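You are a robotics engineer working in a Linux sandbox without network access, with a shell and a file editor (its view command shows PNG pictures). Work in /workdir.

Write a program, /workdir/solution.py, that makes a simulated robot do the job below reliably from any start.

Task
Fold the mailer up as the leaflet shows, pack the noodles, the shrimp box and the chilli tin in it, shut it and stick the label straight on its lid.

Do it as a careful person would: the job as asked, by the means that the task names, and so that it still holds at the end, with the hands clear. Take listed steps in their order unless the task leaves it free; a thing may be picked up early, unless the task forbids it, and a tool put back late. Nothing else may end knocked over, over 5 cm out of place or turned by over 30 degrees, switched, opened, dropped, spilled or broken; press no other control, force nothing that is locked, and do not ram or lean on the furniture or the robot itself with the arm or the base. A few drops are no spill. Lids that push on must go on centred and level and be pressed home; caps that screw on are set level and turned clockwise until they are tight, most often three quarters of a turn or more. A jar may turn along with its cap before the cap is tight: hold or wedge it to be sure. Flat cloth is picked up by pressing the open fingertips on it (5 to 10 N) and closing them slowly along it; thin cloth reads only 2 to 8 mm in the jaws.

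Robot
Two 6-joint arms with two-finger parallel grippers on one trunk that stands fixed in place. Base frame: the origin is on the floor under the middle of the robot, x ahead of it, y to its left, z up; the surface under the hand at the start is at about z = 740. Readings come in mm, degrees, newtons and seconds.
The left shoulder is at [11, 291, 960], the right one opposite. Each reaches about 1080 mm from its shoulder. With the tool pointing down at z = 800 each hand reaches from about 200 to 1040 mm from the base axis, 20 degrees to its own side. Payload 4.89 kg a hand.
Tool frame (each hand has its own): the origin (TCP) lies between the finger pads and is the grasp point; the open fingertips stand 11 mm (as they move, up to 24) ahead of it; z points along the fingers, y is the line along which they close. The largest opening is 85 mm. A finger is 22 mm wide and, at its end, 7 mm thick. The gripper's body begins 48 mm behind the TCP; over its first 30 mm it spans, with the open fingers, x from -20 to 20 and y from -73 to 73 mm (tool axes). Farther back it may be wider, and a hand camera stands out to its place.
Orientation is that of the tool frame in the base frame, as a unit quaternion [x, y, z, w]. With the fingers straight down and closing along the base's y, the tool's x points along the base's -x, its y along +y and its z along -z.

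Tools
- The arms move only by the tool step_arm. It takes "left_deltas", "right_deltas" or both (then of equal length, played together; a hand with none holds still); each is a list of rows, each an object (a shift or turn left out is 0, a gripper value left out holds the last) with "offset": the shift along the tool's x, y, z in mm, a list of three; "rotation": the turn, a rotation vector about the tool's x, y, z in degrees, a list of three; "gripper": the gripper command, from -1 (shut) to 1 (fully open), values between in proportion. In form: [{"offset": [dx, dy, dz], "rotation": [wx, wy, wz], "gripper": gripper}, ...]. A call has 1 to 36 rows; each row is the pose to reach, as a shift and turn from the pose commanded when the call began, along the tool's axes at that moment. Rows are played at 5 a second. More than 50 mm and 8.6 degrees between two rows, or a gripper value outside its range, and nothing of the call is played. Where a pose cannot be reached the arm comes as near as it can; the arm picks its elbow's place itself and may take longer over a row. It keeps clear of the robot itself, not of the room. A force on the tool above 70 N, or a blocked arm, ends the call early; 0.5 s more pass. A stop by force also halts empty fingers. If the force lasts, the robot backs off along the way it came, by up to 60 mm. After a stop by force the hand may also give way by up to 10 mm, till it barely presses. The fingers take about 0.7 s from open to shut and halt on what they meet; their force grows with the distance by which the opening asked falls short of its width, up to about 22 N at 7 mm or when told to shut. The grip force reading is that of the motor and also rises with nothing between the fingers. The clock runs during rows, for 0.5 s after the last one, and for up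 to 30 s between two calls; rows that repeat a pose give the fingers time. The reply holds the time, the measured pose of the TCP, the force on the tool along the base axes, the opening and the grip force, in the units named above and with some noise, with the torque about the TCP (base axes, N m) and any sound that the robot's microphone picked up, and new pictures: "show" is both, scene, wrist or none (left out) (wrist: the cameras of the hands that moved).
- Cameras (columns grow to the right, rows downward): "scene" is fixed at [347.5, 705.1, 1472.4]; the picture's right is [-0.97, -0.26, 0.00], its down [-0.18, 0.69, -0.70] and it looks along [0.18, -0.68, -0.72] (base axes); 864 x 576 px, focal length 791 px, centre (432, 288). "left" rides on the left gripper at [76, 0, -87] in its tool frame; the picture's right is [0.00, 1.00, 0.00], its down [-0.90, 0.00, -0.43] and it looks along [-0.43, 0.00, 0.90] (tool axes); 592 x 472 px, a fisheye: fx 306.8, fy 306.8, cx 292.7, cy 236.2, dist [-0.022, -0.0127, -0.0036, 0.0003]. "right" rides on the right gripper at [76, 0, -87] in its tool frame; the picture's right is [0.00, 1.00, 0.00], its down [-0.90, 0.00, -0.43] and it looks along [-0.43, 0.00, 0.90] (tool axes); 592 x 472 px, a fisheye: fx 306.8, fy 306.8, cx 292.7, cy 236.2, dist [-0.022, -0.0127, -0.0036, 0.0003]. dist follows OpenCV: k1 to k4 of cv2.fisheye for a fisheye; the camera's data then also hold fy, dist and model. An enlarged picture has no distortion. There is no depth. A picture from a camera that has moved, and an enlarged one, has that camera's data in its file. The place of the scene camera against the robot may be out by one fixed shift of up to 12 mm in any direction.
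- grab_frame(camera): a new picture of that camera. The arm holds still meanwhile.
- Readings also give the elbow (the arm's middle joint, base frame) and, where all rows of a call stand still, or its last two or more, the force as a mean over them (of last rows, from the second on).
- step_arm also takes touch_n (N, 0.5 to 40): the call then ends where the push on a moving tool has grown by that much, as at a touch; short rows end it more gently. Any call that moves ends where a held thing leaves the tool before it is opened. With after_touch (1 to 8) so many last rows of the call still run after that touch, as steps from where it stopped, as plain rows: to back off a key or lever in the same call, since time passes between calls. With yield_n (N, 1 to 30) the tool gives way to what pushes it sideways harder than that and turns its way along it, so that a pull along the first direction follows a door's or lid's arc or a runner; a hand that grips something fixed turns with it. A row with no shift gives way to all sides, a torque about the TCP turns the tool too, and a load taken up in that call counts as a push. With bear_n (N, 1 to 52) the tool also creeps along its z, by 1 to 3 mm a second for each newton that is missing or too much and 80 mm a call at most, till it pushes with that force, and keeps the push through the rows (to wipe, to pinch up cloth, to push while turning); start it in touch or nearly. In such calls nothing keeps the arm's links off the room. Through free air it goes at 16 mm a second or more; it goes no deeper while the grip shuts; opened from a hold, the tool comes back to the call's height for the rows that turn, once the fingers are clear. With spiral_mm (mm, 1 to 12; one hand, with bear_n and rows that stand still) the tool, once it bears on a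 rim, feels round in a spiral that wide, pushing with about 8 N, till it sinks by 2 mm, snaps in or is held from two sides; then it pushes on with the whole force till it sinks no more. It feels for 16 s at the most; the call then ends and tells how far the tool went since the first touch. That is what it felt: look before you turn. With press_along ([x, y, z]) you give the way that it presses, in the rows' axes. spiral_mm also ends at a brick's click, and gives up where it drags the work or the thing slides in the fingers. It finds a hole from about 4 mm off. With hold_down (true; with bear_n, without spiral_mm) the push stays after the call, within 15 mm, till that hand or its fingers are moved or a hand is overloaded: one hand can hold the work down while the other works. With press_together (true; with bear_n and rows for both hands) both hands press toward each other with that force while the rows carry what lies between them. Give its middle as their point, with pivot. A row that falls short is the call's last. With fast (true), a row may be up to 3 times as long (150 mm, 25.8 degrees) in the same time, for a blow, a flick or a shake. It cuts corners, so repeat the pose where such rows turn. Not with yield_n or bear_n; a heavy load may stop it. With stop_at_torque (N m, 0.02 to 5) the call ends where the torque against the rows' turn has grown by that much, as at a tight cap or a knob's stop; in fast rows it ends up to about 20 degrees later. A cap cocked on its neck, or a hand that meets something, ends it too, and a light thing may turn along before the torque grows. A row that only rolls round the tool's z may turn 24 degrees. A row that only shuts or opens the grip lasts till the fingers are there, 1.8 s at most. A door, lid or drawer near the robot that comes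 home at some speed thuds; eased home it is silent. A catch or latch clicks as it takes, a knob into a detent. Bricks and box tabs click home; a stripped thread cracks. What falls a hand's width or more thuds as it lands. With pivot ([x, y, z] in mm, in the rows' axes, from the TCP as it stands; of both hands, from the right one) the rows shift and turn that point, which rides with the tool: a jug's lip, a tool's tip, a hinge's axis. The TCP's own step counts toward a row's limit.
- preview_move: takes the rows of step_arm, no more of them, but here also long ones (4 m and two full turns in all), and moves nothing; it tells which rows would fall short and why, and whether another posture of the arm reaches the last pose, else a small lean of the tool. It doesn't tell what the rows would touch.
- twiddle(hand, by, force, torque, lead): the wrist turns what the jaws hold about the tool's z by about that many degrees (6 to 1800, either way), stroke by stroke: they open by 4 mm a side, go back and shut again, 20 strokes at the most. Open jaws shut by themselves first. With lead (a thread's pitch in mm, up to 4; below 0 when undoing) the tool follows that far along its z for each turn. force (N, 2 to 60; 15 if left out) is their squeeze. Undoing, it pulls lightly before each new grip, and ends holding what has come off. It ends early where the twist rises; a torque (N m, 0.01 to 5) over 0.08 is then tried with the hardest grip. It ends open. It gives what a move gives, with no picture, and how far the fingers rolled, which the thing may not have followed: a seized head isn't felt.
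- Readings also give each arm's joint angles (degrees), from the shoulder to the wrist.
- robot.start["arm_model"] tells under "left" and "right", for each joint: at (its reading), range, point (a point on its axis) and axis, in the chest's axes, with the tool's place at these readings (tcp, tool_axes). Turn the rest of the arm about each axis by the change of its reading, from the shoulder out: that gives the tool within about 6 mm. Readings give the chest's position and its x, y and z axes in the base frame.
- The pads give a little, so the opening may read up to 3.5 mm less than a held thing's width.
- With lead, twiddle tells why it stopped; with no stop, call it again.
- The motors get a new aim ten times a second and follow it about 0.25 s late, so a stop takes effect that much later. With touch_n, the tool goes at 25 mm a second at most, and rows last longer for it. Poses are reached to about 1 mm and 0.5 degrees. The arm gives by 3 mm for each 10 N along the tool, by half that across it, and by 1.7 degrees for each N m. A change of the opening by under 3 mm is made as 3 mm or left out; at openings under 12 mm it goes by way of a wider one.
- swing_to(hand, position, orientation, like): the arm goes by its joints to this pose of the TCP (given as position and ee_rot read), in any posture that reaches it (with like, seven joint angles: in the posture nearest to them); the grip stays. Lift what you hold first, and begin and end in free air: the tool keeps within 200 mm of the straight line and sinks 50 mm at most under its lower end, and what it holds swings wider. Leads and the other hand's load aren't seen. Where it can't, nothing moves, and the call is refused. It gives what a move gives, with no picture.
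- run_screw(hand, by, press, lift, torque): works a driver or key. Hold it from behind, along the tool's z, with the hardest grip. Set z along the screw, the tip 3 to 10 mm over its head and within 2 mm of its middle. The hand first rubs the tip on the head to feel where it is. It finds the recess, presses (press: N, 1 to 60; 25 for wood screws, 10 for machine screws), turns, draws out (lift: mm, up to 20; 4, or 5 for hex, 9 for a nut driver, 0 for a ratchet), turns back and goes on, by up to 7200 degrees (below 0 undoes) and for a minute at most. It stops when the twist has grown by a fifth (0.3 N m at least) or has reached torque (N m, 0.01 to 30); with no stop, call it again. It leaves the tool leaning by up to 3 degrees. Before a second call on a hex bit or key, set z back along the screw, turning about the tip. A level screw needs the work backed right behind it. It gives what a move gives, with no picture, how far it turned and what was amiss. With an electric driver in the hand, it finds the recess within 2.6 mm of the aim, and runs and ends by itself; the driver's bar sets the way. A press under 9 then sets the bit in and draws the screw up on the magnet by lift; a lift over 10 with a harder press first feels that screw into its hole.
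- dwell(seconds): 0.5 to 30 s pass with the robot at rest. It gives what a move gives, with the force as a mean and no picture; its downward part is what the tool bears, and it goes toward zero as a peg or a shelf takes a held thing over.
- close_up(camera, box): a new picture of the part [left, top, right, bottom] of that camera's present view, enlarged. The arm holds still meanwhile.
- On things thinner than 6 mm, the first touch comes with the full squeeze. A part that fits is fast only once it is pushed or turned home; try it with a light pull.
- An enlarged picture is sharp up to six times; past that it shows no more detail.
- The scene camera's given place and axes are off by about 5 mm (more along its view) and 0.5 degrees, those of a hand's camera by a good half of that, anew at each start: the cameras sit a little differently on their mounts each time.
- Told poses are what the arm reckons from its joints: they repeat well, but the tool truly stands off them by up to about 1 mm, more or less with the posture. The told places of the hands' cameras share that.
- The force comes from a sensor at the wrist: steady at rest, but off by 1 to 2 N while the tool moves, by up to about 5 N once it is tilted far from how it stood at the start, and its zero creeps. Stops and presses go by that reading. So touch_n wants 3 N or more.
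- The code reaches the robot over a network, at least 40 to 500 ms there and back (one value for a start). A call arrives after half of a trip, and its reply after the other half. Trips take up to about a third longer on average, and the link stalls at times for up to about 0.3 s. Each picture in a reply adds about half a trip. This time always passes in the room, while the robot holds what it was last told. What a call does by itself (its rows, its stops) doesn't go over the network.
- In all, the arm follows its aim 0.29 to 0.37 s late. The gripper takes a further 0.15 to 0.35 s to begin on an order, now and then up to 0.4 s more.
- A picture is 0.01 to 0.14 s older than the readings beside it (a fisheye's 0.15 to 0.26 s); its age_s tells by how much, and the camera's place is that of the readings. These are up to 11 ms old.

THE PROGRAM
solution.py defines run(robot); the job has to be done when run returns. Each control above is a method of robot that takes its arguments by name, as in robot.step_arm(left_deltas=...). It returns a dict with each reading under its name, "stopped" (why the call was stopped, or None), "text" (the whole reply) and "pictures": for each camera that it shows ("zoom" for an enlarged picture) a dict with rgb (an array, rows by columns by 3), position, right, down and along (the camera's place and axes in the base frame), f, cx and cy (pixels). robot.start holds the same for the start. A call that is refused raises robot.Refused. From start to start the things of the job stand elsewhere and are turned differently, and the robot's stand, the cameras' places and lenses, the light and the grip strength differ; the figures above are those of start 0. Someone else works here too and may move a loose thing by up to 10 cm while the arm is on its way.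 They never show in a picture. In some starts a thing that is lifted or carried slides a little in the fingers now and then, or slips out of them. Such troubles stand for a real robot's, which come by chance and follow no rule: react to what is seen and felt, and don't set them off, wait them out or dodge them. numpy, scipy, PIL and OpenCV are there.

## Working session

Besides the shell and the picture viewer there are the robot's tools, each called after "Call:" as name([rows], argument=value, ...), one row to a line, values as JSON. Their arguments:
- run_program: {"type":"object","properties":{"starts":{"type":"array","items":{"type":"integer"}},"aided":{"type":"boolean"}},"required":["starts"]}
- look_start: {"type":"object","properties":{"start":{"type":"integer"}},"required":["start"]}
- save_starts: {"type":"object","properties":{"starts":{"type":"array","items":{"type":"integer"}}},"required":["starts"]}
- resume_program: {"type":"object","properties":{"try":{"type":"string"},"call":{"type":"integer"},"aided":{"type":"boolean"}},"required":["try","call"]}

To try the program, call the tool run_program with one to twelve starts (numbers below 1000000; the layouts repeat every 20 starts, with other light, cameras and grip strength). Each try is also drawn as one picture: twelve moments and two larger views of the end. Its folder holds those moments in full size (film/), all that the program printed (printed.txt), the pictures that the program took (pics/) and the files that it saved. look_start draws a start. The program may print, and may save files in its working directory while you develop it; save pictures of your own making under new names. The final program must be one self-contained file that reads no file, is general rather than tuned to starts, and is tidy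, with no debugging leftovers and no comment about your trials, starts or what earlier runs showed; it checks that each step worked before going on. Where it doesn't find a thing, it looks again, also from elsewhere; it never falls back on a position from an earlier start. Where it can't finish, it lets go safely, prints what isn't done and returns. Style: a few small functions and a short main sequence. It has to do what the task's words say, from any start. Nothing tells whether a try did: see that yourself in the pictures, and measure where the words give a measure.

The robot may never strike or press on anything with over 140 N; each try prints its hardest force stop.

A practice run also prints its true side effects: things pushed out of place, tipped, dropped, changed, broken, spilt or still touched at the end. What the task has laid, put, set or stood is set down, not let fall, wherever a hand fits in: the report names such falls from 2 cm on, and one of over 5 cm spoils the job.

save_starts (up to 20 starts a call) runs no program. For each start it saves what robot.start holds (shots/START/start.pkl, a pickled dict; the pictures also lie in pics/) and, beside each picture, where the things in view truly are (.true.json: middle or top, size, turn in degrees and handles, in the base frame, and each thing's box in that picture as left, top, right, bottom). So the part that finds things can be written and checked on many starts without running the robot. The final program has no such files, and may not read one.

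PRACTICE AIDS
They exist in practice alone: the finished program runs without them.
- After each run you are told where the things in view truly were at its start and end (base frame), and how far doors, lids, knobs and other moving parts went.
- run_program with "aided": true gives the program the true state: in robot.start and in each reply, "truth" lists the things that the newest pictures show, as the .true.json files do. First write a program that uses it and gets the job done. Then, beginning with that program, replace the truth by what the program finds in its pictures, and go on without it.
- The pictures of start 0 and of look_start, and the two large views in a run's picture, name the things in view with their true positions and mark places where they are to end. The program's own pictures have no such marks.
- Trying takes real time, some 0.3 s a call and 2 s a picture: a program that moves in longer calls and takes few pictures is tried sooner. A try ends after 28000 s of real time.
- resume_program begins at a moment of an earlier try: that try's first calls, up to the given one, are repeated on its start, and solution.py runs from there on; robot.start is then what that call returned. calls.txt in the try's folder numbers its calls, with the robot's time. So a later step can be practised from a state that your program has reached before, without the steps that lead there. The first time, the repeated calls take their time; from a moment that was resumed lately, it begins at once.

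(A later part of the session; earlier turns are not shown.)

View /workdir/runs/111_start153/film.png

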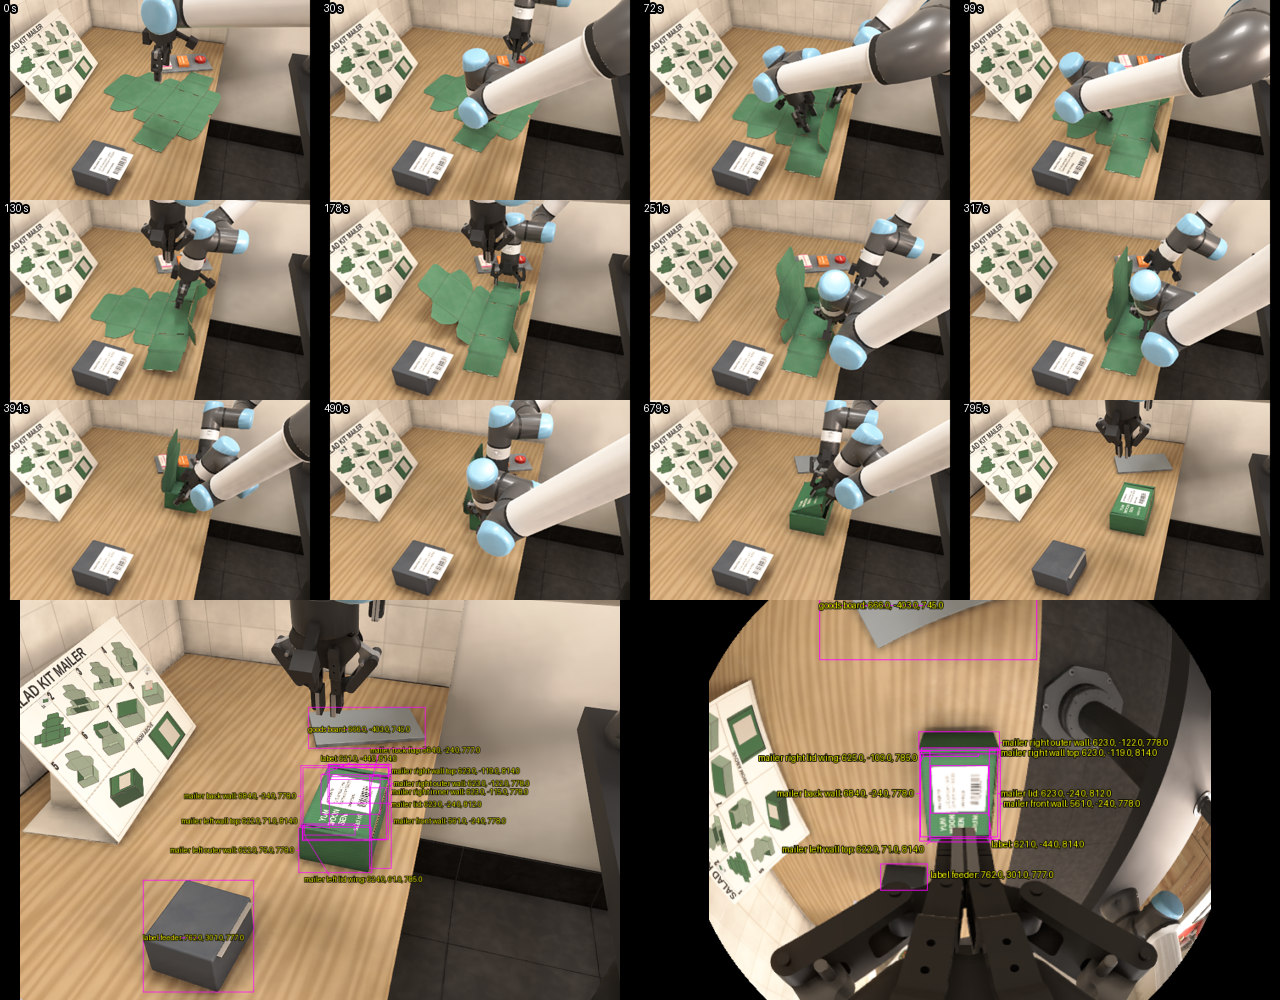

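View /workdir/tmp/o.png

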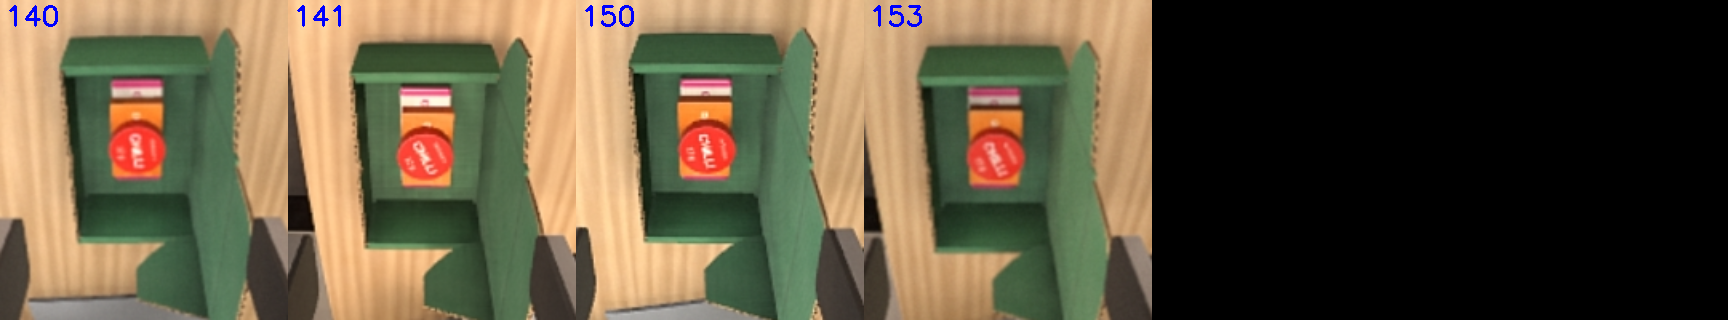

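Call:
run_program(starts=[142,143,144,145,146,147,148,149,151,156,157,158])

```text
start 142: the program ran to its end; ended at 744 s after 341 calls; force stops 0; side effects: none; picture: runs/112_start142/film.png
truly, at the start (base frame, mm): mailer middle [464.0, 38.0, 741.0], turned -69.0 degrees; noodles middle [641.0, -309.0, 758.0], turned -67.0 degrees; mailer inside top [468.0, 39.0, 743.0], turned -69.0 degrees; shrimp box middle [557.0, -335.0, 758.0], turned -72.0 degrees; chilli tin middle [477.0, -371.0, 758.0], turned -69.0 degrees; label middle [588.0, 420.0, 815.0], turned -83.0 degrees; goods board middle [559.0, -340.0, 745.0], turned -69.0 degrees; mailer right inner wall middle [542.0, -161.0, 741.0], turned to 0.0 degrees (shut 90.0, open 0.0); mailer back wall middle [555.0, 74.0, 741.0], turned to -0.0 degrees (shut 90.0, open 0.0); mailer left back ear middle [509.0, 187.0, 741.0], turned to 0.0 degrees (shut 90.0, open 0.0); mailer lid middle [645.0, 109.0, 741.0], turned to -0.0 degrees (shut 90.0, open 0.0); mailer left lid wing middle [603.0, 215.0, 741.0], turned to 0.0 degrees (shut 90.0, open 0.0); mailer right wall top middle [528.0, -125.0, 741.0], turned to 0.0 degrees (shut 90.0, open 0.0); mailer left outer wall middle [415.0, 163.0, 741.0], turned to 0.0 degrees (shut 90.0, open 0.0); mailer left wall top middle [400.0, 201.0, 741.0], turned to 0.0 degrees (shut 90.0, open 0.0); mailer right back ear middle [599.0, -41.0, 741.0], turned to 0.0 degrees (shut 90.0, open 0.0)
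truly, at the end (base frame, mm): mailer middle [501.0, 70.0, 741.0], turned -90.0 degrees; label middle [503.0, 47.0, 814.0], turned -90.0 degrees; mailer left wall top middle [500.0, 165.0, 814.0], turned to 93.3 degrees (shut 90.0, open 0.0); mailer right wall top middle [502.0, -25.0, 814.0], turned to 92.9 degrees (shut 90.0, open 0.0); mailer left lid wing middle [502.0, 155.0, 785.0], turned to 94.4 degrees (shut 90.0, open 0.0); mailer right lid wing middle [503.0, -15.0, 785.0], turned to 94.1 degrees (shut 90.0, open 0.0); mailer left outer wall middle [500.0, 169.0, 778.0], turned to 89.6 degrees (shut 90.0, open 0.0); mailer right outer wall middle [502.0, -28.0, 778.0], turned to 89.6 degrees (shut 90.0, open 0.0); mailer left inner wall middle [500.0, 161.0, 778.0], turned to 86.1 degrees (shut 90.0, open 0.0); mailer right inner wall middle [502.0, -21.0, 778.0], turned to 86.5 degrees (shut 90.0, open 0.0); mailer lid middle [502.0, 70.0, 812.0], turned to 91.5 degrees (shut 90.0, open 0.0); mailer back wall middle [562.0, 70.0, 778.0], turned to 90.7 degrees (shut 90.0, open 0.0); mailer front wall middle [439.0, 70.0, 778.0], turned to 89.4 degrees (shut 90.0, open 0.0); label feeder middle [624.0, 424.0, 777.0], turned -83.0 degrees; goods board middle [559.0, -340.0, 745.0], turned -69.0 degrees
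truly, parts that move: mailer right inner wall turns from 90 (shut) to 0 (open) degrees: 0 at the start, 0 to 110.6 on the way, 86.5 at the end; mailer back wall turns from 90 (shut) to 0 (open) degrees: -0 at the start, -0 to 153.7 on the way, 90.7 at the end; mailer left back ear turns from 90 (shut) to 0 (open) degrees: 0 at the start, -48.1 to 172 on the way, 89.6 at the end; mailer lid turns from 90 (shut) to 0 (open) degrees: -0 at the start, -11.6 to 91.5 on the way, 91.5 at the end; mailer left lid wing turns from 90 (shut) to 0 (open) degrees: 0 at the start, -1.4 to 172 on the way, 94.4 at the end; mailer right wall top turns from 90 (shut) to 0 (open) degrees: 0 at the start, -0.2 to 99.2 on the way, 92.9 at the end; mailer left outer wall turns from 90 (shut) to 0 (open) degrees: 0 at the start, 0 to 90.3 on the way, 89.6 at the end; mailer left wall top turns from 90 (shut) to 0 (open) degrees: 0 at the start, 0 to 98.2 on the way, 93.3 at the end

start 143: the program ran to its end; ended at 768 s after 336 calls; force stops 0; side effects: none; picture: runs/112_start143/film.png
truly, at the start (base frame, mm): mailer middle [552.0, -31.0, 741.0], turned -62.0 degrees; noodles middle [677.0, -378.0, 758.0], turned -87.0 degrees; mailer inside top [556.0, -30.0, 743.0], turned -62.0 degrees; shrimp box middle [589.0, -375.0, 758.0], turned -92.0 degrees; chilli tin middle [501.0, -381.0, 758.0], turned -89.0 degrees; label middle [631.0, 338.0, 815.0], turned -124.0 degrees; label feeder middle [662.0, 318.0, 777.0], turned -124.0 degrees; mailer left lid wing middle [669.0, 162.0, 741.0], turned to 0.0 degrees (shut 90.0, open 0.0); mailer left back ear middle [579.0, 122.0, 741.0], turned to 0.0 degrees (shut 90.0, open 0.0); goods board middle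 [589.0, -380.0, 745.0], turned -89.0 degrees; mailer lid middle [723.0, 61.0, 741.0], turned to -0.0 degrees (shut 90.0, open 0.0); mailer back wall middle [638.0, 15.0, 741.0], turned to -0.0 degrees (shut 90.0, open 0.0); mailer left outer wall middle [488.0, 87.0, 741.0], turned to 0.0 degrees (shut 90.0, open 0.0); mailer left wall top middle [469.0, 122.0, 741.0], turned to 0.0 degrees (shut 90.0, open 0.0); mailer tuck flap middle [805.0, 105.0, 741.0], turned to -0.0 degrees (shut 90.0, open 0.0); mailer left inner wall middle [450.0, 157.0, 741.0], turned to 0.0 degrees (shut 90.0, open 0.0)
truly, at the end (base frame, mm): mailer middle [522.0, -30.0, 741.0], turned -90.0 degrees; label middle [522.0, -52.0, 814.0], turned -90.0 degrees; mailer right wall top middle [523.0, -125.0, 814.0], turned to 92.8 degrees (shut 90.0, open 0.0); mailer left wall top middle [522.0, 65.0, 814.0], turned to 93.4 degrees (shut 90.0, open 0.0); mailer right lid wing middle [524.0, -115.0, 785.0], turned to 94.2 degrees (shut 90.0, open 0.0); mailer right outer wall middle [523.0, -128.0, 778.0], turned to 89.6 degrees (shut 90.0, open 0.0); mailer left outer wall middle [522.0, 69.0, 778.0], turned to 89.6 degrees (shut 90.0, open 0.0); mailer left inner wall middle [522.0, 62.0, 778.0], turned to 86.0 degrees (shut 90.0, open 0.0); mailer lid middle [523.0, -30.0, 812.0], turned to 91.5 degrees (shut 90.0, open 0.0); mailer back wall middle [583.0, -29.0, 778.0], turned to 90.7 degrees (shut 90.0, open 0.0); mailer front wall middle [460.0, -30.0, 778.0], turned to 89.4 degrees (shut 90.0, open 0.0); mailer tuck flap middle [464.0, -30.0, 777.0], turned to 88.1 degrees (shut 90.0, open 0.0); label feeder middle [662.0, 318.0, 777.0], turned -124.0 degrees; goods board middle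 [589.0, -380.0, 745.0], turned -89.0 degrees
truly, parts that move: mailer left lid wing turns from 90 (shut) to 0 (open) degrees: 0 at the start, -0.6 to 172 on the way, 93.9 at the end; mailer left back ear turns from 90 (shut) to 0 (open) degrees: 0 at the start, -45.1 to 172 on the way, 89.6 at the end; mailer lid turns from 90 (shut) to 0 (open) degrees: -0 at the start, -10.7 to 91.5 on the way, 91.5 at the end; mailer back wall turns from 90 (shut) to 0 (open) degrees: -0 at the start, -0 to 152.9 on the way, 90.7 at the end; mailer left outer wall turns from 90 (shut) to 0 (open) degrees: 0 at the start, 0 to 90.4 on the way, 89.6 at the end; mailer left wall top turns from 90 (shut) to 0 (open) degrees: 0 at the start, 0 to 98.3 on the way, 93.4 at the end; mailer tuck flap turns from 90 (shut) to 0 (open) degrees: -0 at the start, -0 to 110.5 on the way, 88.1 at the end; mailer left inner wall turns from 90 (shut) to 0 (open) degrees: 0 at the start, 0 to 110.1 on the way, 86 at the end

start 144: the program ran to its end; ended at 735 s after 334 calls; force stops 0; side effects: none; picture: runs/112_start144/film.png
truly, at the start (base frame, mm): mailer middle [413.0, 53.0, 741.0], turned -96.0 degrees; noodles middle [555.0, -297.0, 758.0], turned -94.0 degrees; mailer inside top [417.0, 53.0, 743.0], turned -96.0 degrees; shrimp box middle [468.0, -282.0, 758.0], turned -99.0 degrees; chilli tin middle [380.0, -278.0, 758.0], turned -96.0 degrees; label middle [549.0, 434.0, 815.0], turned -58.0 degrees; goods board middle [468.0, -287.0, 745.0], turned -96.0 degrees; mailer left back ear middle [522.0, 164.0, 741.0], turned to 0.0 degrees (shut 90.0, open 0.0); mailer left lid wing middle [619.0, 145.0, 741.0], turned to 0.0 degrees (shut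 90.0, open 0.0); mailer left outer wall middle [428.0, 187.0, 741.0], turned to 0.0 degrees (shut 90.0, open 0.0); mailer left wall top middle [432.0, 227.0, 741.0], turned to 0.0 degrees (shut 90.0, open 0.0); mailer back wall middle [510.0, 42.0, 741.0], turned to -0.0 degrees (shut 90.0, open 0.0); mailer left inner wall middle [436.0, 266.0, 741.0], turned to 0.0 degrees (shut 90.0, open 0.0); mailer lid middle [606.0, 32.0, 741.0], turned to -0.0 degrees (shut 90.0, open 0.0); mailer left front ear middle [330.0, 186.0, 741.0], turned to -0.0 degrees (shut 90.0, open 0.0); mailer tuck flap middle [698.0, 21.0, 741.0], turned to -0.0 degrees (shut 90.0, open 0.0)
truly, at the end (base frame, mm): mailer middle [502.0, 88.0, 741.0], turned -90.0 degrees; label middle [500.0, 68.0, 814.0], turned -90.0 degrees; mailer right wall top middle [502.0, -7.0, 814.0], turned to 92.9 degrees (shut 90.0, open 0.0); mailer left wall top middle [502.0, 183.0, 814.0], turned to 93.4 degrees (shut 90.0, open 0.0); mailer right lid wing middle [504.0, 3.0, 785.0], turned to 93.7 degrees (shut 90.0, open 0.0); mailer left lid wing middle [503.0, 173.0, 785.0], turned to 94.0 degrees (shut 90.0, open 0.0); mailer right outer wall middle [502.0, -11.0, 778.0], turned to 89.6 degrees (shut 90.0, open 0.0); mailer right inner wall middle [502.0, -3.0, 778.0], turned to 86.5 degrees (shut 90.0, open 0.0); mailer left outer wall middle [502.0, 187.0, 778.0], turned to 89.6 degrees (shut 90.0, open 0.0); mailer lid middle [503.0, 88.0, 812.0], turned to 91.5 degrees (shut 90.0, open 0.0); mailer left inner wall middle [502.0, 179.0, 778.0], turned to 86.1 degrees (shut 90.0, open 0.0); mailer back wall middle [563.0, 88.0, 778.0], turned to 90.7 degrees (shut 90.0, open 0.0); mailer front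 wall middle [440.0, 88.0, 778.0], turned to 89.4 degrees (shut 90.0, open 0.0); mailer tuck flap middle [443.0, 88.0, 777.0], turned to 88.1 degrees (shut 90.0, open 0.0); label feeder middle [580.0, 454.0, 777.0], turned -58.0 degrees; goods board middle [468.0, -287.0, 745.0], turned -96.0 degrees
truly, parts that move: mailer left back ear turns from 90 (shut) to 0 (open) degrees: 0 at the start, -47.5 to 172 on the way, 89.6 at the end; mailer left lid wing turns from 90 (shut) to 0 (open) degrees: 0 at the start, -1.4 to 172 on the way, 94 at the end; mailer left outer wall turns from 90 (shut) to 0 (open) degrees: 0 at the start, 0 to 90.3 on the way, 89.6 at the end; mailer left wall top turns from 90 (shut) to 0 (open) degrees: 0 at the start, 0 to 98.7 on the way, 93.4 at the end; mailer back wall turns from 90 (shut) to 0 (open) degrees: -0 at the start, -0 to 153.6 on the way, 90.7 at the end; mailer left inner wall turns from 90 (shut) to 0 (open) degrees: 0 at the start, 0 to 110 on the way, 86.1 at the end; mailer lid turns from 90 (shut) to 0 (open) degrees: -0 at the start, -12.3 to 91.5 on the way, 91.5 at the end; mailer left front ear turns from 90 (shut) to 0 (open) degrees: -0 at the start, -71.1 to 162.4 on the way, 89.6 at the end

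start 145: the program ran to its end; ended at 737 s after 336 calls; force stops 0; side effects: none; picture: runs/112_start145/film.png
truly, at the start (base frame, mm): mailer middle [508.0, 64.0, 741.0], turned -127.0 degrees; noodles middle [591.0, -301.0, 758.0], turned -89.0 degrees; mailer inside top [511.0, 61.0, 743.0], turned -127.0 degrees; shrimp box middle [503.0, -295.0, 758.0], turned -94.0 degrees; chilli tin middle [415.0, -299.0, 758.0], turned -91.0 degrees; label middle [571.0, 423.0, 815.0], turned -106.0 degrees; mailer right lid wing middle [596.0, -144.0, 741.0], turned to 0.0 degrees (shut 90.0, open 0.0); goods board middle [503.0, -300.0, 745.0], turned -91.0 degrees; mailer tuck flap middle [739.0, -107.0, 741.0], turned to -0.0 degrees (shut 90.0, open 0.0); label feeder middle [607.0, 413.0, 777.0], turned -106.0 degrees; mailer left wall top middle [612.0, 204.0, 741.0], turned to 0.0 degrees (shut 90.0, open 0.0); mailer left inner wall middle [635.0, 236.0, 741.0], turned to 0.0 degrees (shut 90.0, open 0.0); mailer left front ear middle [503.0, 220.0, 741.0], turned to -0.0 degrees (shut 90.0, open 0.0); mailer left outer wall middle [588.0, 172.0, 741.0], turned to 0.0 degrees (shut 90.0, open 0.0); mailer lid middle [664.0, -52.0, 741.0], turned to -0.0 degrees (shut 90.0, open 0.0); mailer right back ear middle [513.0, -92.0, 741.0], turned to 0.0 degrees (shut 90.0, open 0.0)
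truly, at the end (base frame, mm): mailer middle [500.0, 64.0, 741.0], turned -90.0 degrees; label middle [501.0, 44.0, 814.0], turned -89.0 degrees; mailer right wall top middle [501.0, -31.0, 814.0], turned to 92.8 degrees (shut 90.0, open 0.0); mailer left wall top middle [499.0, 159.0, 814.0], turned to 93.2 degrees (shut 90.0, open 0.0); mailer right lid wing middle [502.0, -21.0, 785.0], turned to 94.1 degrees (shut 90.0, open 0.0); mailer left lid wing middle [501.0, 149.0, 785.0], turned to 93.5 degrees (shut 90.0, open 0.0); mailer right outer wall middle [501.0, -34.0, 778.0], turned to 89.6 degrees (shut 90.0, open 0.0); mailer left outer wall middle [499.0, 163.0, 778.0], turned to 89.6 degrees (shut 90.0, open 0.0); mailer right inner wall middle [500.0, -27.0, 778.0], turned to 86.7 degrees (shut 90.0, open 0.0); mailer left inner wall middle [499.0, 156.0, 778.0], turned to 86.2 degrees (shut 90.0, open 0.0); mailer lid middle [501.0, 64.0, 812.0], turned to 91.5 degrees (shut 90.0, open 0.0); mailer back wall middle [561.0, 65.0, 778.0], turned to 90.7 degrees (shut 90.0, open 0.0); mailer front wall middle [438.0, 64.0, 778.0], turned to 89.4 degrees (shut 90.0, open 0.0); mailer tuck flap middle [441.0, 64.0, 777.0], turned to 88.1 degrees (shut 90.0, open 0.0); label feeder middle [607.0, 413.0, 777.0], turned -106.0 degrees; goods board middle [503.0, -300.0, 745.0], turned -91.0 degrees
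truly, parts that move: mailer right lid wing turns from 90 (shut) to 0 (open) degrees: 0 at the start, 0 to 172 on the way, 94.1 at the end; mailer tuck flap turns from 90 (shut) to 0 (open) degrees: -0 at the start, -0 to 114.5 on the way, 88.1 at the end; mailer left wall top turns from 90 (shut) to 0 (open) degrees: 0 at the start, 0 to 98.4 on the way, 93.2 at the end; mailer left inner wall turns from 90 (shut) to 0 (open) degrees: 0 at the start, 0 to 110 on the way, 86.2 at the end; mailer left front ear turns from 90 (shut) to 0 (open) degrees: -0 at the start, -70.9 to 165.7 on the way, 89.6 at the end; mailer left outer wall turns from 90 (shut) to 0 (open) degrees: 0 at the start, 0 to 90.3 on the way, 89.6 at the end; mailer lid turns from 90 (shut) to 0 (open) degrees: -0 at the start, -12.2 to 91.5 on the way, 91.5 at the end; mailer right back ear turns from 90 (shut) to 0 (open) degrees: 0 at the start, -45.9 to 165.3 on the way, 89.6 at the end

start 146: the program ran to its end; ended at 711 s after 336 calls; force stops 0; side effects: none; picture: runs/112_start146/film.png
truly, at the start (base frame, mm): mailer middle [609.0, 79.0, 741.0], turned -61.0 degrees; noodles middle [643.0, -324.0, 758.0], turned -80.0 degrees; mailer inside top [612.0, 81.0, 743.0], turned -61.0 degrees; shrimp box middle [555.0, -332.0, 758.0], turned -85.0 degrees; chilli tin middle [469.0, -349.0, 758.0], turned -82.0 degrees; label middle [587.0, 400.0, 815.0], turned -109.0 degrees; mailer left outer wall middle [543.0, 197.0, 741.0], turned to 0.0 degrees (shut 90.0, open 0.0); mailer left wall top middle [524.0, 232.0, 741.0], turned to 0.0 degrees (shut 90.0, open 0.0); mailer left front ear middle [465.0, 139.0, 741.0], turned to -0.0 degrees (shut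 90.0, open 0.0); mailer left inner wall middle [505.0, 266.0, 741.0], turned to 0.0 degrees (shut 90.0, open 0.0); goods board middle [556.0, -337.0, 745.0], turned -82.0 degrees; mailer left back ear middle [634.0, 233.0, 741.0], turned to 0.0 degrees (shut 90.0, open 0.0); mailer front wall middle [524.0, 31.0, 741.0], turned to 0.0 degrees (shut 90.0, open 0.0); label feeder middle [622.0, 388.0, 777.0], turned -109.0 degrees; mailer back wall middle [695.0, 127.0, 741.0], turned to -0.0 degrees (shut 90.0, open 0.0); mailer left lid wing middle [723.0, 274.0, 741.0], turned to 0.0 degrees (shut 90.0, open 0.0)
truly, at the end (base frame, mm): mailer middle [525.0, 37.0, 741.0], turned -90.0 degrees; label middle [524.0, 16.0, 814.0], turned -90.0 degrees; mailer right wall top middle [526.0, -58.0, 814.0], turned to 93.2 degrees (shut 90.0, open 0.0); mailer left wall top middle [525.0, 132.0, 814.0], turned to 93.4 degrees (shut 90.0, open 0.0); mailer right lid wing middle [527.0, -49.0, 785.0], turned to 93.3 degrees (shut 90.0, open 0.0); mailer left lid wing middle [526.0, 122.0, 785.0], turned to 94.0 degrees (shut 90.0, open 0.0); mailer right outer wall middle [526.0, -62.0, 778.0], turned to 89.6 degrees (shut 90.0, open 0.0); mailer left outer wall middle [525.0, 135.0, 778.0], turned to 89.6 degrees (shut 90.0, open 0.0); mailer left inner wall middle [525.0, 128.0, 778.0], turned to 86.0 degrees (shut 90.0, open 0.0); mailer lid middle [526.0, 37.0, 812.0], turned to 91.5 degrees (shut 90.0, open 0.0); mailer front wall middle [463.0, 36.0, 778.0], turned to 89.4 degrees (shut 90.0, open 0.0); mailer back wall middle [586.0, 37.0, 778.0], turned to 90.7 degrees (shut 90.0, open 0.0); label feeder middle [622.0, 388.0, 777.0], turned -109.0 degrees; goods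 board middle [555.0, -337.0, 745.0], turned -82.0 degrees
truly, parts that move: mailer left outer wall turns from 90 (shut) to 0 (open) degrees: 0 at the start, 0 to 90.3 on the way, 89.6 at the end; mailer left wall top turns from 90 (shut) to 0 (open) degrees: 0 at the start, 0 to 98.2 on the way, 93.4 at the end; mailer left front ear turns from 90 (shut) to 0 (open) degrees: -0 at the start, -70.3 to 164.2 on the way, 89.6 at the end; mailer left inner wall turns from 90 (shut) to 0 (open) degrees: 0 at the start, 0 to 106.8 on the way, 86 at the end; mailer left back ear turns from 90 (shut) to 0 (open) degrees: 0 at the start, -45.7 to 172 on the way, 89.6 at the end; mailer front wall turns from 90 (shut) to 0 (open) degrees: 0 at the start, 0 to 159 on the way, 89.4 at the end; mailer back wall turns from 90 (shut) to 0 (open) degrees: -0 at the start, -0 to 153.1 on the way, 90.7 at the end; mailer left lid wing turns from 90 (shut) to 0 (open) degrees: 0 at the start, -0.8 to 172 on the way, 94 at the end

start 147: the program ran to its end; ended at 715 s after 343 calls; force stops 0; side effects: none; picture: runs/112_start147/film.png
truly, at the start (base frame, mm): mailer middle [502.0, 59.0, 741.0], turned -68.0 degrees; noodles middle [682.0, -315.0, 758.0], turned -79.0 degrees; mailer inside top [506.0, 60.0, 743.0], turned -68.0 degrees; shrimp box middle [594.0, -323.0, 758.0], turned -84.0 degrees; chilli tin middle [508.0, -342.0, 758.0], turned -81.0 degrees; label middle [620.0, 395.0, 815.0], turned -96.0 degrees; goods board middle [595.0, -328.0, 745.0], turned -81.0 degrees; mailer left lid wing middle [641.0, 237.0, 741.0], turned to 0.0 degrees (shut 90.0, open 0.0); mailer lid middle [683.0, 130.0, 741.0], turned to -0.0 degrees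 (shut 90.0, open 0.0); mailer left back ear middle [547.0, 208.0, 741.0], turned to 0.0 degrees (shut 90.0, open 0.0); mailer back wall middle [594.0, 95.0, 741.0], turned to -0.0 degrees (shut 90.0, open 0.0); mailer tuck flap middle [770.0, 164.0, 741.0], turned to -0.0 degrees (shut 90.0, open 0.0); mailer right inner wall middle [581.0, -140.0, 741.0], turned to 0.0 degrees (shut 90.0, open 0.0); label feeder middle [656.0, 391.0, 777.0], turned -96.0 degrees; mailer right lid wing middle [725.0, 24.0, 741.0], turned to 0.0 degrees (shut 90.0, open 0.0); mailer left outer wall middle [453.0, 184.0, 741.0], turned to 0.0 degrees (shut 90.0, open 0.0)
truly, at the end (base frame, mm): label middle [524.0, 25.0, 814.0], turned -90.0 degrees; mailer right wall top middle [524.0, -48.0, 814.0], turned to 93.1 degrees (shut 90.0, open 0.0); mailer left wall top middle [524.0, 142.0, 814.0], turned to 93.2 degrees (shut 90.0, open 0.0); mailer right lid wing middle [525.0, -38.0, 785.0], turned to 93.5 degrees (shut 90.0, open 0.0); mailer right outer wall middle [524.0, -52.0, 778.0], turned to 89.6 degrees (shut 90.0, open 0.0); mailer left outer wall middle [524.0, 145.0, 778.0], turned to 89.6 degrees (shut 90.0, open 0.0); mailer left inner wall middle [524.0, 138.0, 778.0], turned to 86.2 degrees (shut 90.0, open 0.0); mailer lid middle [524.0, 47.0, 812.0], turned to 91.5 degrees (shut 90.0, open 0.0); mailer back wall middle [585.0, 47.0, 778.0], turned to 90.7 degrees (shut 90.0, open 0.0); mailer front wall middle [462.0, 47.0, 778.0], turned to 89.4 degrees (shut 90.0, open 0.0); label feeder middle [656.0, 391.0, 777.0], turned -96.0 degrees; goods board middle [595.0, -328.0, 745.0], turned -81.0 degrees
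truly, parts that move: mailer left lid wing turns from 90 (shut) to 0 (open) degrees: 0 at the start, 0 to 172 on the way, 93.7 at the end; mailer lid turns from 90 (shut) to 0 (open) degrees: -0 at the start, -11.6 to 91.5 on the way, 91.5 at the end; mailer left back ear turns from 90 (shut) to 0 (open) degrees: 0 at the start, -49.1 to 172 on the way, 89.6 at the end; mailer back wall turns from 90 (shut) to 0 (open) degrees: -0 at the start, -0 to 154 on the way, 90.7 at the end; mailer tuck flap turns from 90 (shut) to 0 (open) degrees: -0 at the start, -0 to 113.4 on the way, 88.1 at the end; mailer right inner wall turns from 90 (shut) to 0 (open) degrees: 0 at the start, 0 to 110.7 on the way, 86.3 at the end; mailer right lid wing turns from 90 (shut) to 0 (open) degrees: 0 at the start, 0 to 172 on the way, 93.5 at the end; mailer left outer wall turns from 90 (shut) to 0 (open) degrees: 0 at the start, 0 to 90.3 on the way, 89.6 at the end

start 148: the program ran to its end; ended at 845 s after 402 calls; force stops 0; side effects: none; picture: runs/112_start148/film.png
truly, at the start (base frame, mm): mailer middle [440.0, 51.0, 741.0], turned -116.0 degrees; noodles middle [556.0, -299.0, 758.0], turned -93.0 degrees; mailer inside top [444.0, 49.0, 743.0], turned -116.0 degrees; shrimp box middle [469.0, -287.0, 758.0], turned -98.0 degrees; chilli tin middle [381.0, -285.0, 758.0], turned -95.0 degrees; label middle [532.0, 468.0, 815.0], turned -91.0 degrees; mailer right lid wing middle [565.0, -137.0, 741.0], turned to 0.0 degrees (shut 90.0, open 0.0); goods board middle [468.0, -292.0, 745.0], turned -95.0 degrees; label feeder middle [569.0, 467.0, 777.0], turned -91.0 degrees; mailer left inner wall middle [534.0, 243.0, 741.0], turned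 to 0.0 degrees (shut 90.0, open 0.0); mailer tuck flap middle [698.0, -75.0, 741.0], turned to -0.0 degrees (shut 90.0, open 0.0); mailer left wall top middle [517.0, 208.0, 741.0], turned to 0.0 degrees (shut 90.0, open 0.0); mailer left back ear middle [581.0, 119.0, 741.0], turned to 0.0 degrees (shut 90.0, open 0.0); mailer lid middle [615.0, -35.0, 741.0], turned to -0.0 degrees (shut 90.0, open 0.0); mailer right back ear middle [473.0, -102.0, 741.0], turned to 0.0 degrees (shut 90.0, open 0.0); mailer left lid wing middle [665.0, 68.0, 741.0], turned to 0.0 degrees (shut 90.0, open 0.0)
truly, at the end (base frame, mm): mailer middle [515.0, 84.0, 741.0], turned -89.0 degrees; label middle [515.0, 56.0, 814.0], turned -89.0 degrees; mailer left wall top middle [512.0, 179.0, 814.0], turned to 92.2 degrees (shut 90.0, open 0.0); mailer right wall top middle [517.0, -11.0, 814.0], turned to 92.3 degrees (shut 90.0, open 0.0); mailer left lid wing middle [514.0, 169.0, 785.0], turned to 94.4 degrees (shut 90.0, open 0.0); mailer right lid wing middle [518.0, 1.0, 785.0], turned to 98.2 degrees (shut 90.0, open 0.0); mailer left outer wall middle [512.0, 183.0, 778.0], turned to 89.6 degrees (shut 90.0, open 0.0); mailer left inner wall middle [512.0, 176.0, 778.0], turned to 87.2 degrees (shut 90.0, open 0.0); mailer lid middle [515.0, 84.0, 812.0], turned to 91.5 degrees (shut 90.0, open 0.0); mailer right outer wall middle [517.0, -14.0, 778.0], turned to 89.6 degrees (shut 90.0, open 0.0); mailer right inner wall middle [517.0, -7.0, 778.0], turned to 87.2 degrees (shut 90.0, open 0.0); mailer back wall middle [576.0, 86.0, 778.0], turned to 90.7 degrees (shut 90.0, open 0.0); mailer front wall middle [453.0, 83.0, 778.0], turned to 89.4 degrees (shut 90.0, open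 0.0); mailer tuck flap middle [456.0, 83.0, 777.0], turned to 88.1 degrees (shut 90.0, open 0.0); label feeder middle [569.0, 467.0, 777.0], turned -91.0 degrees; goods board middle [468.0, -292.0, 745.0], turned -95.0 degrees
truly, parts that move: mailer right lid wing turns from 90 (shut) to 0 (open) degrees: 0 at the start, 0 to 172 on the way, 98.2 at the end; mailer left inner wall turns from 90 (shut) to 0 (open) degrees: 0 at the start, 0 to 99.7 on the way, 87.2 at the end; mailer tuck flap turns from 90 (shut) to 0 (open) degrees: -0 at the start, -0 to 114.3 on the way, 88.1 at the end; mailer left wall top turns from 90 (shut) to 0 (open) degrees: 0 at the start, 0 to 98.4 on the way, 92.2 at the end; mailer left back ear turns from 90 (shut) to 0 (open) degrees: 0 at the start, -43.4 to 172 on the way, 89.6 at the end; mailer lid turns from 90 (shut) to 0 (open) degrees: -0 at the start, -11.7 to 91.5 on the way, 91.5 at the end; mailer right back ear turns from 90 (shut) to 0 (open) degrees: 0 at the start, -43.4 to 162.6 on the way, 89.6 at the end; mailer left lid wing turns from 90 (shut) to 0 (open) degrees: 0 at the start, -1.5 to 172 on the way, 94.4 at the end
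Trouble: the chilli tin slipped from the fingers.

start 149: the program ran to its end; ended at 699 s after 332 calls; force stops 0; side effects: none; picture: runs/112_start149/film.png
truly, at the start (base frame, mm): mailer middle [489.0, -84.0, 741.0], turned -78.0 degrees; noodles middle [708.0, -413.0, 758.0], turned -77.0 degrees; mailer inside top [493.0, -84.0, 743.0], turned -78.0 degrees; shrimp box middle [620.0, -424.0, 758.0], turned -82.0 degrees; chilli tin middle [535.0, -446.0, 758.0], turned -79.0 degrees; label middle [582.0, 297.0, 815.0], turned -73.0 degrees; goods board middle [621.0, -429.0, 745.0], turned -79.0 degrees; mailer right inner wall middle [535.0, -294.0, 741.0], turned to 0.0 degrees (shut 90.0, open 0.0); mailer right wall top middle [527.0, -255.0, 741.0], turned to 0.0 degrees (shut 90.0, open 0.0); mailer left back ear middle [558.0, 56.0, 741.0], turned to 0.0 degrees (shut 90.0, open 0.0); mailer right outer wall middle [518.0, -216.0, 741.0], turned to 0.0 degrees (shut 90.0, open 0.0); mailer left outer wall middle [460.0, 48.0, 741.0], turned to 0.0 degrees (shut 90.0, open 0.0); mailer left lid wing middle [655.0, 69.0, 741.0], turned to 0.0 degrees (shut 90.0, open 0.0); mailer left wall top middle [452.0, 86.0, 741.0], turned to 0.0 degrees (shut 90.0, open 0.0); mailer left inner wall middle [444.0, 125.0, 741.0], turned to 0.0 degrees (shut 90.0, open 0.0); mailer right front ear middle [421.0, -225.0, 741.0], turned to -0.0 degrees (shut 90.0, open 0.0)
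truly, at the end (base frame, mm): mailer middle [522.0, -47.0, 741.0], turned -89.0 degrees; label middle [526.0, -70.0, 814.0], turned -90.0 degrees; mailer right wall top middle [523.0, -142.0, 814.0], turned to 93.1 degrees (shut 90.0, open 0.0); mailer left wall top middle [521.0, 48.0, 814.0], turned to 93.3 degrees (shut 90.0, open 0.0); mailer right lid wing middle [525.0, -132.0, 785.0], turned to 93.7 degrees (shut 90.0, open 0.0); mailer right outer wall middle [524.0, -145.0, 778.0], turned to 89.6 degrees (shut 90.0, open 0.0); mailer left lid wing middle [523.0, 38.0, 785.0], turned to 93.5 degrees (shut 90.0, open 0.0); mailer right inner wall middle [523.0, -138.0, 778.0], turned to 86.3 degrees (shut 90.0, open 0.0); mailer lid middle [523.0, -47.0, 812.0], turned to 91.5 degrees (shut 90.0, open 0.0); mailer left outer wall middle [521.0, 52.0, 778.0], turned to 89.6 degrees (shut 90.0, open 0.0); mailer left inner wall middle [521.0, 44.0, 778.0], turned to 86.1 degrees (shut 90.0, open 0.0); mailer back wall middle [584.0, -46.0, 778.0], turned to 90.7 degrees (shut 90.0, open 0.0); mailer front wall middle [461.0, -48.0, 778.0], turned to 89.4 degrees (shut 90.0, open 0.0); label feeder middle [617.0, 308.0, 777.0], turned -73.0 degrees; goods board middle [622.0, -429.0, 745.0], turned -79.0 degrees
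truly, parts that move: mailer right inner wall turns from 90 (shut) to 0 (open) degrees: 0 at the start, 0 to 110.4 on the way, 86.3 at the end; mailer right wall top turns from 90 (shut) to 0 (open) degrees: 0 at the start, -0.2 to 98.3 on the way, 93.1 at the end; mailer left back ear turns from 90 (shut) to 0 (open) degrees: 0 at the start, -47.4 to 170.6 on the way, 89.6 at the end; mailer right outer wall turns from 90 (shut) to 0 (open) degrees: 0 at the start, 0 to 90.3 on the way, 89.6 at the end; mailer left outer wall turns from 90 (shut) to 0 (open) degrees: 0 at the start, 0 to 90.3 on the way, 89.6 at the end; mailer left lid wing turns from 90 (shut) to 0 (open) degrees: 0 at the start, -1.5 to 172 on the way, 93.5 at the end; mailer left wall top turns from 90 (shut) to 0 (open) degrees: 0 at the start, 0 to 98.3 on the way, 93.3 at the end; mailer left inner wall turns from 90 (shut) to 0 (open) degrees: 0 at the start, 0 to 106.4 on the way, 86.1 at the end

start 151: the program ran to its end; ended at 702 s after 331 calls; force stops 0; side effects: none; picture: runs/112_start151/film.png
truly, at the start (base frame, mm): mailer middle [585.0, 95.0, 741.0], turned -91.0 degrees; noodles middle [747.0, -294.0, 758.0], turned -85.0 degrees; mailer inside top [589.0, 95.0, 743.0], turned -91.0 degrees; shrimp box middle [659.0, -294.0, 758.0], turned -90.0 degrees; chilli tin middle [571.0, -304.0, 758.0], turned -87.0 degrees; label middle [665.0, 493.0, 815.0], turned -110.0 degrees; mailer left wall top middle [588.0, 270.0, 741.0], turned to 0.0 degrees (shut 90.0, open 0.0); mailer left inner wall middle [589.0, 310.0, 741.0], turned to 0.0 degrees (shut 90.0, open 0.0); mailer left outer wall middle [587.0, 230.0, 741.0], turned to 0.0 degrees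 (shut 90.0, open 0.0); mailer left front ear middle [490.0, 220.0, 741.0], turned to 0.0 degrees (shut 90.0, open 0.0); goods board middle [659.0, -299.0, 745.0], turned -87.0 degrees; mailer left back ear middle [684.0, 216.0, 741.0], turned to 0.0 degrees (shut 90.0, open 0.0); label feeder middle [699.0, 481.0, 777.0], turned -110.0 degrees; mailer front wall middle [487.0, 97.0, 741.0], turned to 0.0 degrees (shut 90.0, open 0.0); mailer back wall middle [683.0, 94.0, 741.0], turned to -0.0 degrees (shut 90.0, open 0.0); mailer left lid wing middle [781.0, 206.0, 741.0], turned to 0.0 degrees (shut 90.0, open 0.0)
truly, at the end (base frame, mm): label middle [625.0, 76.0, 814.0], turned -90.0 degrees; mailer right wall top middle [624.0, 3.0, 814.0], turned to 92.8 degrees (shut 90.0, open 0.0); mailer left wall top middle [622.0, 193.0, 814.0], turned to 93.3 degrees (shut 90.0, open 0.0); mailer right lid wing middle [625.0, 13.0, 785.0], turned to 94.7 degrees (shut 90.0, open 0.0); mailer right outer wall middle [624.0, -1.0, 778.0], turned to 89.6 degrees (shut 90.0, open 0.0); mailer left outer wall middle [622.0, 196.0, 778.0], turned to 89.6 degrees (shut 90.0, open 0.0); mailer lid middle [624.0, 98.0, 812.0], turned to 91.5 degrees (shut 90.0, open 0.0); mailer left inner wall middle [622.0, 189.0, 778.0], turned to 86.1 degrees (shut 90.0, open 0.0); mailer back wall middle [684.0, 98.0, 778.0], turned to 90.7 degrees (shut 90.0, open 0.0); mailer front wall middle [561.0, 97.0, 778.0], turned to 89.4 degrees (shut 90.0, open 0.0); label feeder middle [699.0, 481.0, 777.0], turned -110.0 degrees; goods board middle [659.0, -299.0, 745.0], turned -87.0 degrees
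truly, parts that move: mailer left wall top turns from 90 (shut) to 0 (open) degrees: 0 at the start, 0 to 99.1 on the way, 93.3 at the end; mailer left inner wall turns from 90 (shut) to 0 (open) degrees: 0 at the start, 0 to 110.2 on the way, 86.1 at the end; mailer left outer wall turns from 90 (shut) to 0 (open) degrees: 0 at the start, 0 to 90.3 on the way, 89.6 at the end; mailer left front ear turns from 90 (shut) to 0 (open) degrees: 0 at the start, -69.3 to 164.3 on the way, 89.6 at the end; mailer left back ear turns from 90 (shut) to 0 (open) degrees: 0 at the start, -40.3 to 172 on the way, 89.6 at the end; mailer front wall turns from 90 (shut) to 0 (open) degrees: 0 at the start, 0 to 158.7 on the way, 89.4 at the end; mailer back wall turns from 90 (shut) to 0 (open) degrees: -0 at the start, -0 to 151.7 on the way, 90.7 at the end; mailer left lid wing turns from 90 (shut) to 0 (open) degrees: 0 at the start, -1.4 to 172 on the way, 93.7 at the end

start 156: the program ran to its end; ended at 760 s after 367 calls; force stops 0; side effects: none; picture: runs/112_start156/film.png
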